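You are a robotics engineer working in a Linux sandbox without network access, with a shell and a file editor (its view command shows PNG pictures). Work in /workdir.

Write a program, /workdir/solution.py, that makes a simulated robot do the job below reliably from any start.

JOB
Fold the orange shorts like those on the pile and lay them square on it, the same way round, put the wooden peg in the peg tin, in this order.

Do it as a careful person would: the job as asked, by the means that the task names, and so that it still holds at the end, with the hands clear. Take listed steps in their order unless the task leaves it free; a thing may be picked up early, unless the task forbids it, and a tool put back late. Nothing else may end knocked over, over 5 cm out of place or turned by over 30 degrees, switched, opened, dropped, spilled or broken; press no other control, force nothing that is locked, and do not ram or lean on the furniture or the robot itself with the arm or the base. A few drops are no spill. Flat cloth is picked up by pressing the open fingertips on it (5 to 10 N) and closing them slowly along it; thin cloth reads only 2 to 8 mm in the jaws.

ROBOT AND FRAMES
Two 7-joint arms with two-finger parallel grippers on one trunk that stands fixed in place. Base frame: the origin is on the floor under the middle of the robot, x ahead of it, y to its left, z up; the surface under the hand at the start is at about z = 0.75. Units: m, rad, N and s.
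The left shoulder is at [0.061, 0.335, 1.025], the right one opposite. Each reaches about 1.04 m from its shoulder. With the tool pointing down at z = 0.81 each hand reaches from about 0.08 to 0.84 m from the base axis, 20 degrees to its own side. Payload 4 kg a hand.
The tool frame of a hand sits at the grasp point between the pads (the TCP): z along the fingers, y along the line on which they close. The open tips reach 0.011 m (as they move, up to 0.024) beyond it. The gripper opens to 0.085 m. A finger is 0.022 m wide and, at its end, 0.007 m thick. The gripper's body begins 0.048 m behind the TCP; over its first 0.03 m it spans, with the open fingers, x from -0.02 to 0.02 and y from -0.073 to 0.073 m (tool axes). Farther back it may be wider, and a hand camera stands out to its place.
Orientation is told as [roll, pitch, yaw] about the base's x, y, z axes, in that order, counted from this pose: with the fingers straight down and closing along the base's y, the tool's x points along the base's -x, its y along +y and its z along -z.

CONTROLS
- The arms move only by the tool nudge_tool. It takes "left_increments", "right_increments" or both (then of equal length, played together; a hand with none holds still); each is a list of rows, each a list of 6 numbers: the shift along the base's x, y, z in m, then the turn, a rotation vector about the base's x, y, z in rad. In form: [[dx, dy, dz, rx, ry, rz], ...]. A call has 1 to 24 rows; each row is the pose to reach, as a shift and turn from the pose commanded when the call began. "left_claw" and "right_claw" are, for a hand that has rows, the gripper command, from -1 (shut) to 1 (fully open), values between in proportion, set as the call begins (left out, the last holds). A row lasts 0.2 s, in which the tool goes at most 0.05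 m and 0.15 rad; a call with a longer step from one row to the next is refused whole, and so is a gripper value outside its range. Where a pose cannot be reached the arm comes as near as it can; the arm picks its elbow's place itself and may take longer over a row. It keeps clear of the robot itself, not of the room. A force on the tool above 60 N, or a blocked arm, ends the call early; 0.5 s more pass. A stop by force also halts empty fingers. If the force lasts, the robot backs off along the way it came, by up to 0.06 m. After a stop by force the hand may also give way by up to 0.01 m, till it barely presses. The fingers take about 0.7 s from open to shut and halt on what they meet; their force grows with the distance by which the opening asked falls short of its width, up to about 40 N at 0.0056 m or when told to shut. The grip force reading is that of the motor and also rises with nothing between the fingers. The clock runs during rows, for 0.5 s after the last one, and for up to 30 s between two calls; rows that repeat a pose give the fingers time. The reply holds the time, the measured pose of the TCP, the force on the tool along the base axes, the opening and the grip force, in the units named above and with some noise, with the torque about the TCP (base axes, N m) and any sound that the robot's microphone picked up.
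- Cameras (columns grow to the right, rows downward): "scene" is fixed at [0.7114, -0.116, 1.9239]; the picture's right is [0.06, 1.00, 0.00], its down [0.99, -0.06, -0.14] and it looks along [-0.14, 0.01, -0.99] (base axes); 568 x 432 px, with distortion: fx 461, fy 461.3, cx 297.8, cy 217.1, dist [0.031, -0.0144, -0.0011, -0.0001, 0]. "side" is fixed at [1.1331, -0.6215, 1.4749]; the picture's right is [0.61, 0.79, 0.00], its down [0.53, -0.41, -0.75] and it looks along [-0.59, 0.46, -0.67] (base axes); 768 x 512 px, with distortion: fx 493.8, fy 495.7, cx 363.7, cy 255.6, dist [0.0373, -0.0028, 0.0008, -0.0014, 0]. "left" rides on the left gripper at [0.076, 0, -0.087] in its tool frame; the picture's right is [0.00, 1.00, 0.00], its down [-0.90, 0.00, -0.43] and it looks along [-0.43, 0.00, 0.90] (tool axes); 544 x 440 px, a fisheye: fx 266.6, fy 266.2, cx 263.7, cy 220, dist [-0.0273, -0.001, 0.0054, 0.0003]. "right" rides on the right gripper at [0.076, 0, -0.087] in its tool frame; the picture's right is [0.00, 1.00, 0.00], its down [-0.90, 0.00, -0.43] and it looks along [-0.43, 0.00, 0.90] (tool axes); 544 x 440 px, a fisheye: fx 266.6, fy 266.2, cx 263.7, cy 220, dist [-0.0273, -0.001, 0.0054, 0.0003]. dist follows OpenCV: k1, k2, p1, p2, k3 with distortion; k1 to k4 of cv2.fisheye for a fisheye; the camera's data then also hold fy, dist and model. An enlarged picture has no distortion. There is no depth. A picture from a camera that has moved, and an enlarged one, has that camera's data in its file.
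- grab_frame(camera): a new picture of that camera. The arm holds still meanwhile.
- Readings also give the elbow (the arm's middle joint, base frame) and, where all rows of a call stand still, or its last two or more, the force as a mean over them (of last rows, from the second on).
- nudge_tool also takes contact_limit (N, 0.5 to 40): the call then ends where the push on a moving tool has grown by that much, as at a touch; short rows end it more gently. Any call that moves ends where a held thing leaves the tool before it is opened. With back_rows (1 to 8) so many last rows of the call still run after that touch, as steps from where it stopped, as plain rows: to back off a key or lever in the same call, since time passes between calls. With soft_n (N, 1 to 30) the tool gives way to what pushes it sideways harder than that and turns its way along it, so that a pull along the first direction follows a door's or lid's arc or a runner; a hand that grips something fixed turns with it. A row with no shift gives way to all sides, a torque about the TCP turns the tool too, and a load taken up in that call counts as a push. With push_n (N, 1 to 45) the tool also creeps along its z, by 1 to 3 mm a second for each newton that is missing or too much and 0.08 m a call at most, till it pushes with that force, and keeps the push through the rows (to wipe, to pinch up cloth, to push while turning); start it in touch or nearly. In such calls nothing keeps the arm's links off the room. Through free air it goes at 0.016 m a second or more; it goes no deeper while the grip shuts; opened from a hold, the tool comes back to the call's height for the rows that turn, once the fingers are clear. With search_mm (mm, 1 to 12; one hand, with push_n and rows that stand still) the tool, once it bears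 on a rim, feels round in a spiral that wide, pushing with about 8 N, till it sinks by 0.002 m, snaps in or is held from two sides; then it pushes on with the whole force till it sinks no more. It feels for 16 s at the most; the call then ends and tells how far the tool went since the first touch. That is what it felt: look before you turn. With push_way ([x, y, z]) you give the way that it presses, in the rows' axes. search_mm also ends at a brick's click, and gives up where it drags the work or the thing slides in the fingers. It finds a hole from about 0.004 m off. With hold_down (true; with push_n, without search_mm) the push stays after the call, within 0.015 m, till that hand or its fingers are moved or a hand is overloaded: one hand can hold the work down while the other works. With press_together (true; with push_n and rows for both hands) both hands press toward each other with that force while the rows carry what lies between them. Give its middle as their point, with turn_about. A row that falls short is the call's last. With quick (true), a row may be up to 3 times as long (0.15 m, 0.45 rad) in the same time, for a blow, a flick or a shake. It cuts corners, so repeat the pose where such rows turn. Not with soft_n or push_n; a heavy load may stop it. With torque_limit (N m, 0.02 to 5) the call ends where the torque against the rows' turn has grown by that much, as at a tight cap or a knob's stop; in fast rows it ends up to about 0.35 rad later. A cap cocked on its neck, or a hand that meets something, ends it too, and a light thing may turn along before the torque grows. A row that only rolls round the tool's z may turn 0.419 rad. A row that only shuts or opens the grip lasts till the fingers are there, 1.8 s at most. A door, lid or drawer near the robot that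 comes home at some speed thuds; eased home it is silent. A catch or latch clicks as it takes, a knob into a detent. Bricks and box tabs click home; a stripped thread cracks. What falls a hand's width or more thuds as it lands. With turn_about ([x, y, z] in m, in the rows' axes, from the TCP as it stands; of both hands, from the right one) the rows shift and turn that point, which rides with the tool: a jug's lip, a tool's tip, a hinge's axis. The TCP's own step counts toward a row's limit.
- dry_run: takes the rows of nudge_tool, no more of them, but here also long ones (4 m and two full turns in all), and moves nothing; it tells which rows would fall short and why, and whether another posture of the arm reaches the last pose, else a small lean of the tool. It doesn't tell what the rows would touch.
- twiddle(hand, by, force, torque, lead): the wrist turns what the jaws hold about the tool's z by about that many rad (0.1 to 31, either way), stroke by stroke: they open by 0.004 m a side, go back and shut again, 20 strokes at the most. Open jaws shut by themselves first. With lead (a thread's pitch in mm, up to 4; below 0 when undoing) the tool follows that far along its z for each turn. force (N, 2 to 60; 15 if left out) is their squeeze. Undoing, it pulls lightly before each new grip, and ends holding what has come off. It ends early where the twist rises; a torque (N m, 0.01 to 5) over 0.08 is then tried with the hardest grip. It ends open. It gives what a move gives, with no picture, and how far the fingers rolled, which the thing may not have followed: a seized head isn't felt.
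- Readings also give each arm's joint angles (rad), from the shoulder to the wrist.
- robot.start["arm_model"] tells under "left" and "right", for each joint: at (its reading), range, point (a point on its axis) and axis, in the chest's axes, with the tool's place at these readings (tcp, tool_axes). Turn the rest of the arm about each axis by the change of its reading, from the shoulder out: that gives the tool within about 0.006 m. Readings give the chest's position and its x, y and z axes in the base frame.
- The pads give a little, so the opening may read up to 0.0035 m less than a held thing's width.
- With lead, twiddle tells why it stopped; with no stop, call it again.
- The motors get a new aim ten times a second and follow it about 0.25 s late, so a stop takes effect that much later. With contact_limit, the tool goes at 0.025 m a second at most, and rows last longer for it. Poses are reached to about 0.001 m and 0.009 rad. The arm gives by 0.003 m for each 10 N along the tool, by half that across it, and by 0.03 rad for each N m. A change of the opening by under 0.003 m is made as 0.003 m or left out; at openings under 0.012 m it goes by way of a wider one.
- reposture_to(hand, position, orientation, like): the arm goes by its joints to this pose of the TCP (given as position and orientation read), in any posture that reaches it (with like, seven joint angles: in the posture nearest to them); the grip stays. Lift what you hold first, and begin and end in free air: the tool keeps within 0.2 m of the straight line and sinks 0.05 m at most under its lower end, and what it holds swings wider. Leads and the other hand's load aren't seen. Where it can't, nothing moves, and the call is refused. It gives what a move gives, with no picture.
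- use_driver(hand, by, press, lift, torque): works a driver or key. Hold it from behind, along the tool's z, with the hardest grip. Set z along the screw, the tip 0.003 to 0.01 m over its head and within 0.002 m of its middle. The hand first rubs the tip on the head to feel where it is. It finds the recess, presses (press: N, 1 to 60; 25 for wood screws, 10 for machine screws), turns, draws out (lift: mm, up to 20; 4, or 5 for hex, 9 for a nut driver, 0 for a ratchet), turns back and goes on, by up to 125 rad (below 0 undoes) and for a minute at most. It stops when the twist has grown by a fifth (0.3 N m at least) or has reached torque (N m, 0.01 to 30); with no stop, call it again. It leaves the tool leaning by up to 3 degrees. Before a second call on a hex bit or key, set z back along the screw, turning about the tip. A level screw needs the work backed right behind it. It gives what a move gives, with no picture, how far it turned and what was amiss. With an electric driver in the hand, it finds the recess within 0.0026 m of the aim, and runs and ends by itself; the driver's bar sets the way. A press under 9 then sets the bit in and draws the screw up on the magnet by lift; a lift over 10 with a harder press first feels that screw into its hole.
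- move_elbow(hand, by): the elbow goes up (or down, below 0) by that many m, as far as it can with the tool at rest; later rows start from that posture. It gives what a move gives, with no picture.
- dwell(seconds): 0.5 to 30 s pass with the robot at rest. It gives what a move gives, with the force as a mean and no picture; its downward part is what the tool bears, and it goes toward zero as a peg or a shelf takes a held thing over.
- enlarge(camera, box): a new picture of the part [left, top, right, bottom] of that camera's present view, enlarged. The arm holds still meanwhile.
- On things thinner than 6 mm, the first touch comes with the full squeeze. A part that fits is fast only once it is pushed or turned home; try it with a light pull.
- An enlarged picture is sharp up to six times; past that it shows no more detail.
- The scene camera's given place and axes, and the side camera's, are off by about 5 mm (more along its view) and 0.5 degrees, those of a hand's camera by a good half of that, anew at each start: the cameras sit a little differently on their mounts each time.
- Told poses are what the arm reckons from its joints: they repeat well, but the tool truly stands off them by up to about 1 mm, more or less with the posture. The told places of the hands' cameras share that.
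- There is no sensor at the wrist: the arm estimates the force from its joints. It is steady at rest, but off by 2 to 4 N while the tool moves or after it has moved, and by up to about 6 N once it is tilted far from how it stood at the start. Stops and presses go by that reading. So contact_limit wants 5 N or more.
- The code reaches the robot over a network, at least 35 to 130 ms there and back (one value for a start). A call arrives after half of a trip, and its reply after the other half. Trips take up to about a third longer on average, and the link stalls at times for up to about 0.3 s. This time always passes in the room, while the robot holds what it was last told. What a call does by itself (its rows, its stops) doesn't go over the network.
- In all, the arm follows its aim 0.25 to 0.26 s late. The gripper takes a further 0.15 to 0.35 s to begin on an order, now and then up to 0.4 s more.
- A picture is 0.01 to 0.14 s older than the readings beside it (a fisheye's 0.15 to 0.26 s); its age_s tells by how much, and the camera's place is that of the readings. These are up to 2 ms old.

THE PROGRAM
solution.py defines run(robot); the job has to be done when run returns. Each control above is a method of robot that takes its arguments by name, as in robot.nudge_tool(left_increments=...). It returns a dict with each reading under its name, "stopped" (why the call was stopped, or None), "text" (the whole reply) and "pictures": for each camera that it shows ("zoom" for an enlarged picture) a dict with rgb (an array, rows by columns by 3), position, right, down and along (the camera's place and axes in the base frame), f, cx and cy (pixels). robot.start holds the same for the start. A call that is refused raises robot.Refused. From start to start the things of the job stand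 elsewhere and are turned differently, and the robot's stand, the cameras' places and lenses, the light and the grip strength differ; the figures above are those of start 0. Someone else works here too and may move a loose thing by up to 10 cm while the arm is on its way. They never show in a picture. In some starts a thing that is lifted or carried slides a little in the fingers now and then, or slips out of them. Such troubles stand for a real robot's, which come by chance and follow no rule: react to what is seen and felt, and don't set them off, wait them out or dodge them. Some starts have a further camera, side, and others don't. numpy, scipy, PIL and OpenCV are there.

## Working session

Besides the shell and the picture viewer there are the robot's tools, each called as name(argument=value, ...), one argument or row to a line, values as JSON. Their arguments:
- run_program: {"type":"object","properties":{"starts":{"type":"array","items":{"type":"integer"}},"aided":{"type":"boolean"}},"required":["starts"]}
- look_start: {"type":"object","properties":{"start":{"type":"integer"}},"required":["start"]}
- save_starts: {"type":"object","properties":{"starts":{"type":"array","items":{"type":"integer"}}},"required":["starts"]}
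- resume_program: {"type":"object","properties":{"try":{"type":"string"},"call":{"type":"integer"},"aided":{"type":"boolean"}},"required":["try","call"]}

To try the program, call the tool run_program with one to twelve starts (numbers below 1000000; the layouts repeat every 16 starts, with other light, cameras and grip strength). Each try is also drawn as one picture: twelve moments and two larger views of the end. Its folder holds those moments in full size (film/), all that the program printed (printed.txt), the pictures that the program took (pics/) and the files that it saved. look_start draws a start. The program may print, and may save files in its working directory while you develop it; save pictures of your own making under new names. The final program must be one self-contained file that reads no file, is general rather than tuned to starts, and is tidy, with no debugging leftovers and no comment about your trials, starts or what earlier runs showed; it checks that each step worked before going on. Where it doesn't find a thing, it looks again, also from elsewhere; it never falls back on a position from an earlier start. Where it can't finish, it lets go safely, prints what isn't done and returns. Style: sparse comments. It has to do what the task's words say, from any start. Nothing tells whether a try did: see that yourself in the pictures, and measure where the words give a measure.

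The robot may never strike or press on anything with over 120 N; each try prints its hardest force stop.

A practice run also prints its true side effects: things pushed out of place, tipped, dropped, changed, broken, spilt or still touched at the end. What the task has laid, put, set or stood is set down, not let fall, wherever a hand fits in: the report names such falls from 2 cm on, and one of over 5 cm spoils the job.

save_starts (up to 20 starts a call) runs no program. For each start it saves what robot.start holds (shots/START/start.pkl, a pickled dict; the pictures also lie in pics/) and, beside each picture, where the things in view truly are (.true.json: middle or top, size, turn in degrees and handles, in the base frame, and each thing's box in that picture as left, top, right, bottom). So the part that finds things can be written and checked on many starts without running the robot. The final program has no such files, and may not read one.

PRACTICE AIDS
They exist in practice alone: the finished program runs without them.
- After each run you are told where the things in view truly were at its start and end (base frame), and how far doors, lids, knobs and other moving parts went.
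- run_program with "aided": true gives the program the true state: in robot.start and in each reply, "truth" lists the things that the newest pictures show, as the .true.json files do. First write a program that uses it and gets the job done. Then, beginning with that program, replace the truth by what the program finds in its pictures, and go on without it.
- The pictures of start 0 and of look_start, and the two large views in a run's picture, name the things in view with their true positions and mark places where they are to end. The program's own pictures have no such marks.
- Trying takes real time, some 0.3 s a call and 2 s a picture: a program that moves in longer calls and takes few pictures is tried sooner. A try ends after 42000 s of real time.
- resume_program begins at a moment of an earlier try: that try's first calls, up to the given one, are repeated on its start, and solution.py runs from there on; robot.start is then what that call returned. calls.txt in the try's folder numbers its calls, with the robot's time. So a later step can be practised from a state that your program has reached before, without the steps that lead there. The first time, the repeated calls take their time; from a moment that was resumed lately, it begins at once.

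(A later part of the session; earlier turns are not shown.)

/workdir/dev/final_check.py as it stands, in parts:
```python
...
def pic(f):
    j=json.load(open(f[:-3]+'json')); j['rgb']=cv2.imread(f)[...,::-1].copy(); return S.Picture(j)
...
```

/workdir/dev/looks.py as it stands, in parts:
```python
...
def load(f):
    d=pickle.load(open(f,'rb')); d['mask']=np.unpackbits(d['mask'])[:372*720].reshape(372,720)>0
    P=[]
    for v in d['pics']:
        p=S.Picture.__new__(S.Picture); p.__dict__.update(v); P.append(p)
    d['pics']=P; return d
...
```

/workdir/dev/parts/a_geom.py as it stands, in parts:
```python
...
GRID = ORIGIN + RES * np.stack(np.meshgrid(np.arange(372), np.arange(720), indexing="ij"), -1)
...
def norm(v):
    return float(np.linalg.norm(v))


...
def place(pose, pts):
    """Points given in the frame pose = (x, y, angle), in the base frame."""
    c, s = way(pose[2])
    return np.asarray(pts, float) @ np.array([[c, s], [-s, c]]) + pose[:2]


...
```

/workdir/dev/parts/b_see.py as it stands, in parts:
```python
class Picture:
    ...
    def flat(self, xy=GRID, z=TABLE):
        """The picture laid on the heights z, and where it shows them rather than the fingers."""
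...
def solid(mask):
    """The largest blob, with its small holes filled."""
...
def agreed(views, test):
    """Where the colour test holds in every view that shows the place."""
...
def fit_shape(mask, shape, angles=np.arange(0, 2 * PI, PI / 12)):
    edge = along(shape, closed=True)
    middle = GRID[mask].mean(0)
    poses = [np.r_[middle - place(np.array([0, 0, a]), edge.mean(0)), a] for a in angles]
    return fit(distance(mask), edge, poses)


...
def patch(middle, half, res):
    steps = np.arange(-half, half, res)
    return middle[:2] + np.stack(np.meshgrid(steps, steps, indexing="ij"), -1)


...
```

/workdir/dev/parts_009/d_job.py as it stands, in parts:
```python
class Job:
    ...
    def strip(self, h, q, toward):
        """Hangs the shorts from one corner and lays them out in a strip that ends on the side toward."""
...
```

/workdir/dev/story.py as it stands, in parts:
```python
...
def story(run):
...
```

View /tmp/p.png

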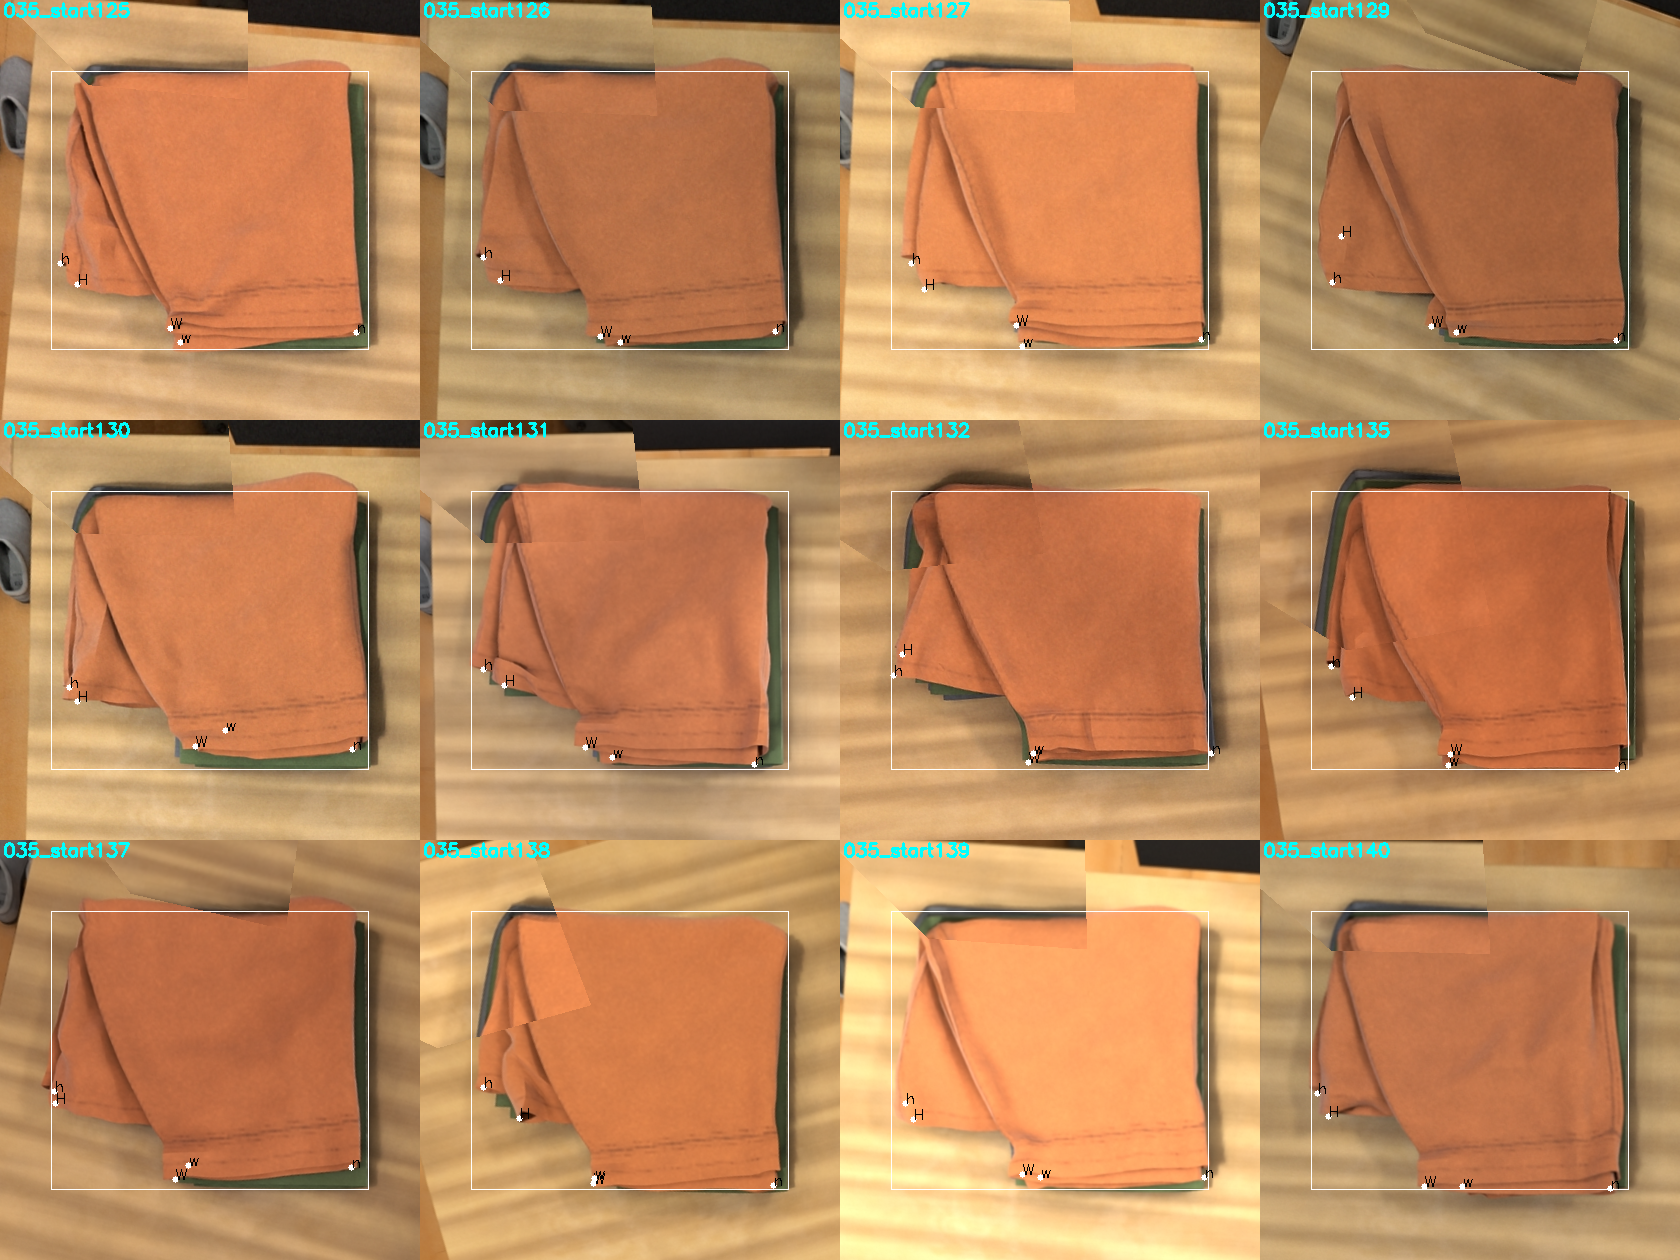

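```bash
cd /workdir; cat > /tmp/cnt.py <<'E'
import sys,glob,json; sys.path.insert(0,'/workdir/dev')
import numpy as np,sol as S
from final_check import pic
for r in sorted(glob.glob('/workdir/runs/034_*')+glob.glob('/workdir/runs/035_*')):
    L=[l.split() for l in open(r+'/calls.txt') if l.strip() and l.split()[0].isdigit()]
    rep=[int(l[0]) for l in L if 'reposture_to' in l][2:]
    fs=sorted(glob.glob(f'{r}/pics/*_zoom.png'),key=lambda f:int(f.split('/')[-1].split('_')[0]))
    J=[json.load(open(f[:-3]+'json')) for f in fs]
    ok=[1.15<j['position'][2]<1.32 and j['position'][1]<0.1 for j in J]
    idx=[i for i in range(9,len(J)-2) if all(ok[i:i+3]) and J[i-1]['position'][2]>1.32]
    msg=''
    if idx:
        P=[S.fit_shape(S.solid(S.agreed([pic(fs[i]).flat(z=S.PILE_TOP)],S.is_green)&(S.GRID[...,0]>0.22)),S.FOLDED)[0] for i in (0,idx[-1])]
        c=[S.place(p,[0.139,-0.1585]) for p in P]
        msg='packets %d pile moved %.0f mm %.1f deg; pictures after last packet %d'%(len(idx),1000*S.norm(c[1]-c[0]),np.degrees(P[1][2]-P[0][2]),len(J)-idx[-1]-3)
    print(r[-12:],'repostures',rep,msg,[' '.join(l) for l in L if len(l)>4][:3])
E
python3 /tmp/cnt.py; python3 dev/story.py 150 11 035_start131 035_start139 035_start132
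```

```text
034_start111 repostures []  []
034_start112 repostures []  []
034_start114 repostures [63, 64]  []
034_start115 repostures [61, 62]  []
034_start117 repostures [30, 31]  []
034_start118 repostures []  []
034_start119 repostures []  []
034_start120 repostures []  []
034_start121 repostures []  []
034_start122 repostures []  []
034_start123 repostures []  []
034_start124 repostures []  []
035_start125 repostures [28, 29] packets 2 pile moved 5 mm 0.1 deg; pictures after last packet 5 []
035_start126 repostures [] packets 1 pile moved 3 mm 0.1 deg; pictures after last packet 5 []
035_start127 repostures [] packets 2 pile moved 10 mm 0.1 deg; pictures after last packet 5 []
035_start129 repostures [] packets 2 pile moved 3 mm 0.1 deg; pictures after last packet 5 []
035_start130 repostures [] packets 2 pile moved 2 mm 0.1 deg; pictures after last packet 5 []
035_start131 repostures [] packets 4 pile moved 5 mm -0.5 deg; pictures after last packet 5 []
035_start132 repostures [121, 122] packets 1 pile moved 9 mm -6.3 deg; pictures after last packet 5 []
035_start135 repostures [] packets 1 pile moved 4 mm -0.2 deg; pictures after last packet 8 []
035_start137 repostures [] packets 2 pile moved 4 mm -0.1 deg; pictures after last packet 5 []
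035_start138 repostures [] packets 1 pile moved 9 mm -0.4 deg; pictures after last packet 5 []
035_start139 repostures [379, 380] packets 4 pile moved 8 mm -0.0 deg; pictures after last packet 5 []
035_start140 repostures [] packets 1 pile moved 3 mm -0.2 deg; pictures after last packet 5 []
```

View /tmp/s.png

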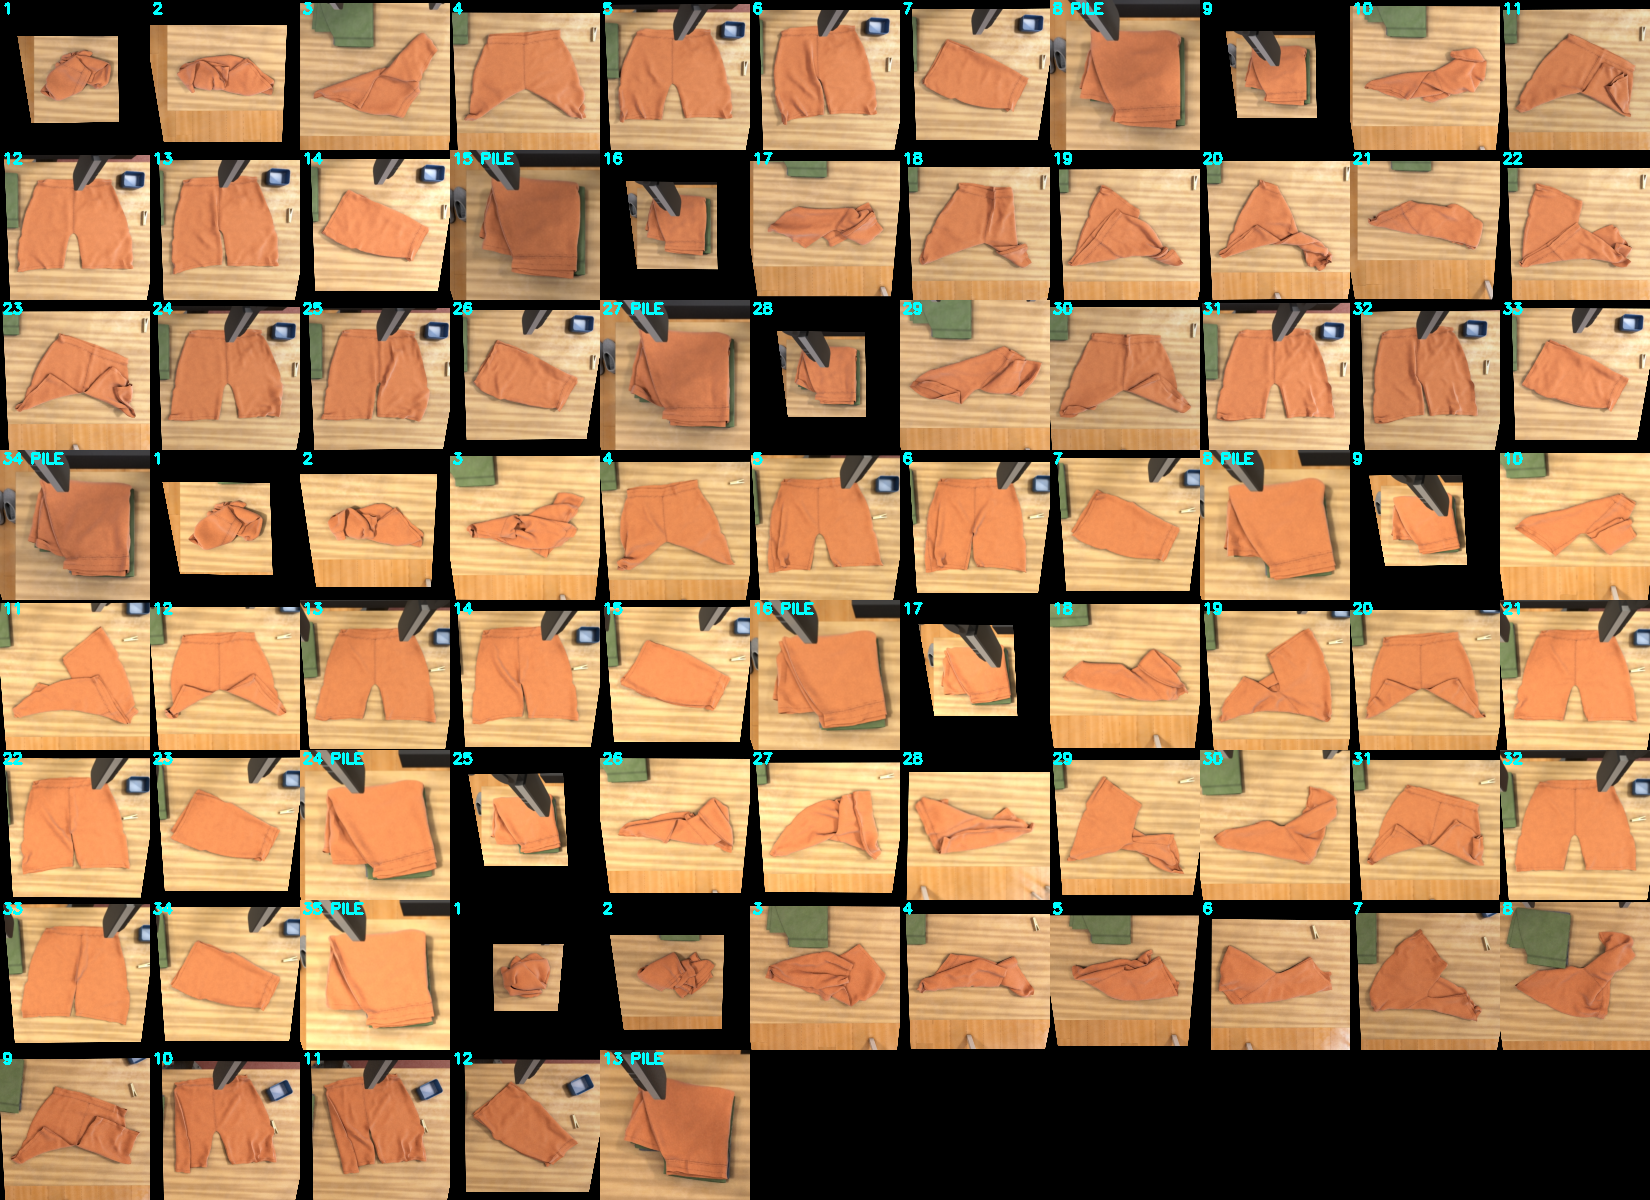

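```bash
cd /workdir; sed -n 104,126p runs/035_start132/calls.txt | tr '\n' ';'; echo; sed -n 16,32p runs/035_start125/calls.txt | tr '\n' ';'; echo; sed -n 360,384p runs/035_start139/calls.txt | tr '\n' ';'; echo; tail -n 28 runs/035_start135/calls.txt | tr '\n' ';'; echo; ls runs/035_start132/film
cat > /tmp/v.py <<'E'
import sys,glob,json; sys.path.insert(0,'/workdir/dev')
import numpy as np,cv2,sol as S
from final_check import pic
from story import story
ims=[]
fs=sorted(glob.glob('/workdir/runs/035_start132/pics/*_zoom.png'),key=lambda f:int(f.split('/')[-1].split('_')[0]))
for k,(kind,f) in enumerate(story('035_start132')[:12]):
    p=pic(fs[fs.index(f[0])-1]); g=S.solid(S.agreed([p.flat(z=S.PILE_TOP)],S.is_green)&(S.GRID[...,0]>0.22)); q,m=S.fit_shape(g,S.FOLDED,[0.])
    print(k+1,q[:2].round(3),round(np.degrees(q[2]),1),round(m,2))
    if k<8:
        im=np.ascontiguousarray(p.flat(S.patch(np.array([0.63,-0.08]),0.42,0.0028),0.76)[0][:300,:300,::-1]); cv2.putText(im,'132 look %d'%(k+1),(2,15),0,0.6,(255,255,0),2); ims.append(im)
fs=sorted(glob.glob('/workdir/runs/035_start135/pics/*_zoom.png'),key=lambda f:int(f.split('/')[-1].split('_')[0]))
for f in [fs[-8],fs[-6],fs[-3],fs[-2]]:
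    im=np.ascontiguousarray(pic(f).flat(S.patch(np.array([0.53,0.43]),0.21,0.0014),0.757)[0][:300,:300,::-1]); cv2.putText(im,'135 '+f[-12:-9],(2,15),0,0.6,(255,255,0),2); ims.append(im)
cv2.imwrite('/tmp/s.png',np.vstack([np.hstack(ims[i:i+4]) for i in range(0,12,4)]))
E
python3 /tmp/v.py
```

```text
104 214.8 s enlarge;105 214.9 s enlarge;106 215.2 s enlarge;107 215.3 s enlarge;108 220.1 s nudge_tool;109 222.8 s nudge_tool;110 223.6 s nudge_tool;111 229.4 s nudge_tool;112 234.5 s nudge_tool;113 238.4 s nudge_tool;114 241.4 s nudge_tool;115 244.4 s nudge_tool;116 247.6 s nudge_tool;117 251.7 s nudge_tool;118 254.0 s nudge_tool;119 255.7 s nudge_tool;120 256.7 s nudge_tool;121 258.2 s reposture_to;122 260.6 s reposture_to;123 264.2 s nudge_tool;124 264.3 s enlarge;125 264.4 s enlarge;126 264.6 s enlarge;
16 27.2 s enlarge;17 30.5 s nudge_tool;18 30.6 s enlarge;19 30.6 s enlarge;20 30.8 s enlarge;21 30.9 s enlarge;22 35.7 s nudge_tool;23 38.2 s nudge_tool;24 38.9 s nudge_tool;25 41.7 s nudge_tool;26 43.5 s nudge_tool;27 45.0 s nudge_tool;28 46.0 s reposture_to;29 49.3 s reposture_to;30 52.0 s nudge_tool;31 52.1 s enlarge;32 52.1 s enlarge;
360 761.2 s nudge_tool;361 761.2 s enlarge;362 761.3 s enlarge;363 761.5 s enlarge;364 761.5 s enlarge;365 765.4 s nudge_tool;366 768.1 s nudge_tool;367 768.8 s nudge_tool;368 774.6 s nudge_tool;369 778.4 s nudge_tool;370 781.1 s nudge_tool;371 782.9 s nudge_tool;372 786.0 s nudge_tool;373 789.1 s nudge_tool;374 793.0 s nudge_tool;375 796.9 s nudge_tool;376 798.2 s nudge_tool;377 799.8 s nudge_tool;378 801.5 s nudge_tool;379 804.1 s reposture_to;380 805.2 s reposture_to;381 808.3 s nudge_tool;382 808.3 s enlarge;383 808.4 s enlarge;384 808.6 s enlarge;
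117 240.3 s enlarge;118 243.1 s nudge_tool;119 243.1 s enlarge;120 245.0 s nudge_tool;121 245.0 s enlarge;122 245.2 s enlarge;123 247.5 s nudge_tool;124 247.6 s enlarge;125 250.4 s nudge_tool;126 252.8 s nudge_tool;127 254.1 s nudge_tool;128 255.5 s nudge_tool;129 257.6 s nudge_tool;130 260.8 s nudge_tool;131 260.8 s enlarge;132 260.9 s enlarge;133 263.3 s nudge_tool;134 263.3 s enlarge;135 266.1 s nudge_tool;136 269.1 s nudge_tool;137 270.5 s nudge_tool;138 275.1 s nudge_tool;139 277.7 s nudge_tool;140 278.9 s nudge_tool;141 279.9 s nudge_tool;142 282.4 s nudge_tool;143 282.5 s enlarge;144 282.6 s enlarge;
00_0s.png
01_29s.png
02_51s.png
03_78s.png
04_105s.png
05_124s.png
06_159s.png
07_192s.png
08_244s.png
09_312s.png
10_370s.png
11_444s.png
1 [ 0.403 -0.138] 0.3 0.06
2 [ 0.403 -0.138] 0.0 0.04
3 [ 0.403 -0.138] 0.3 0.06
4 [ 0.403 -0.138] 0.1 0.04
5 [ 0.403 -0.138] 0.3 0.06
6 [ 0.403 -0.137] -0.1 0.03
7 [ 0.404 -0.139] 0.4 0.07
8 [ 0.419 -0.132] -6.0 0.1
9 [ 0.418 -0.132] -5.8 0.11
10 [ 0.419 -0.132] -6.0 0.08
11 [ 0.419 -0.131] -6.1 0.12
12 [ 0.419 -0.131] -6.1 0.09
```

View /tmp/s.png

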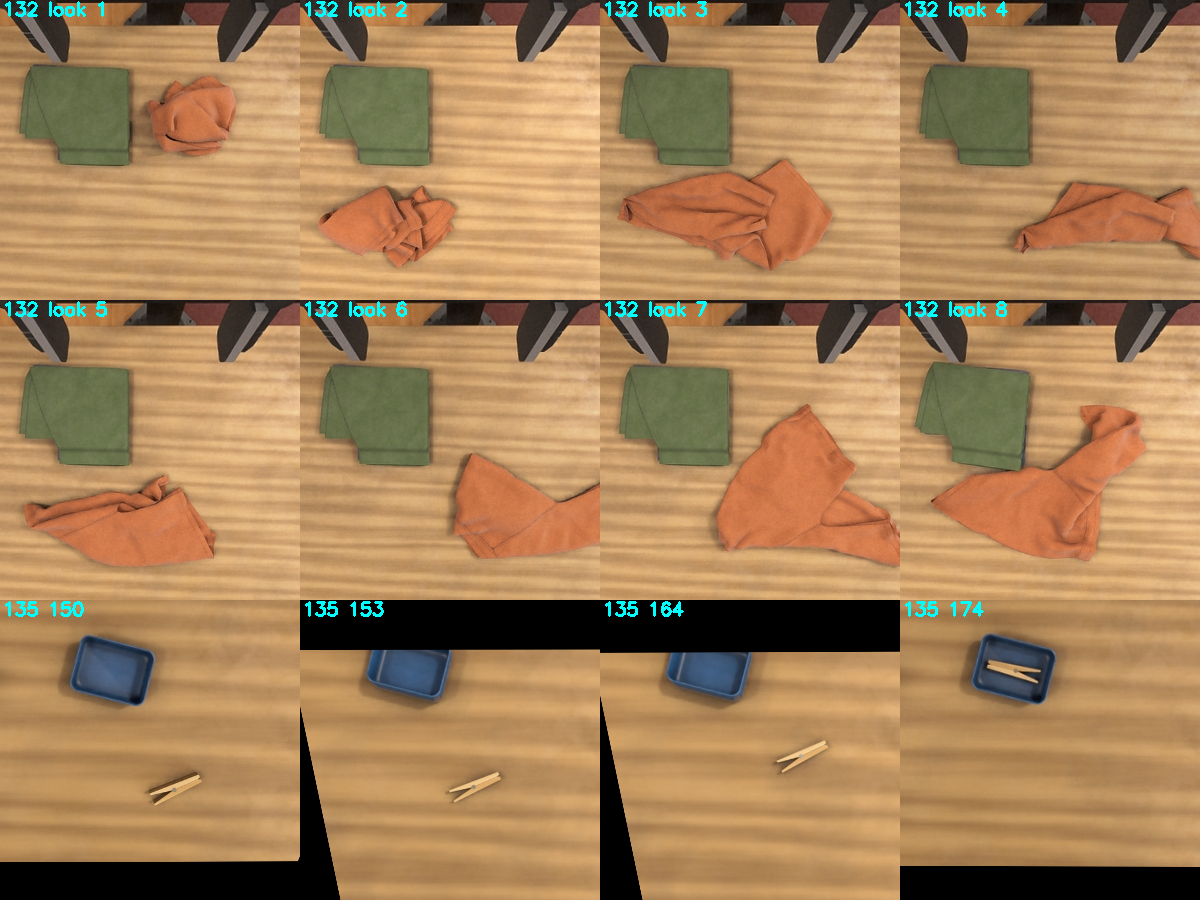

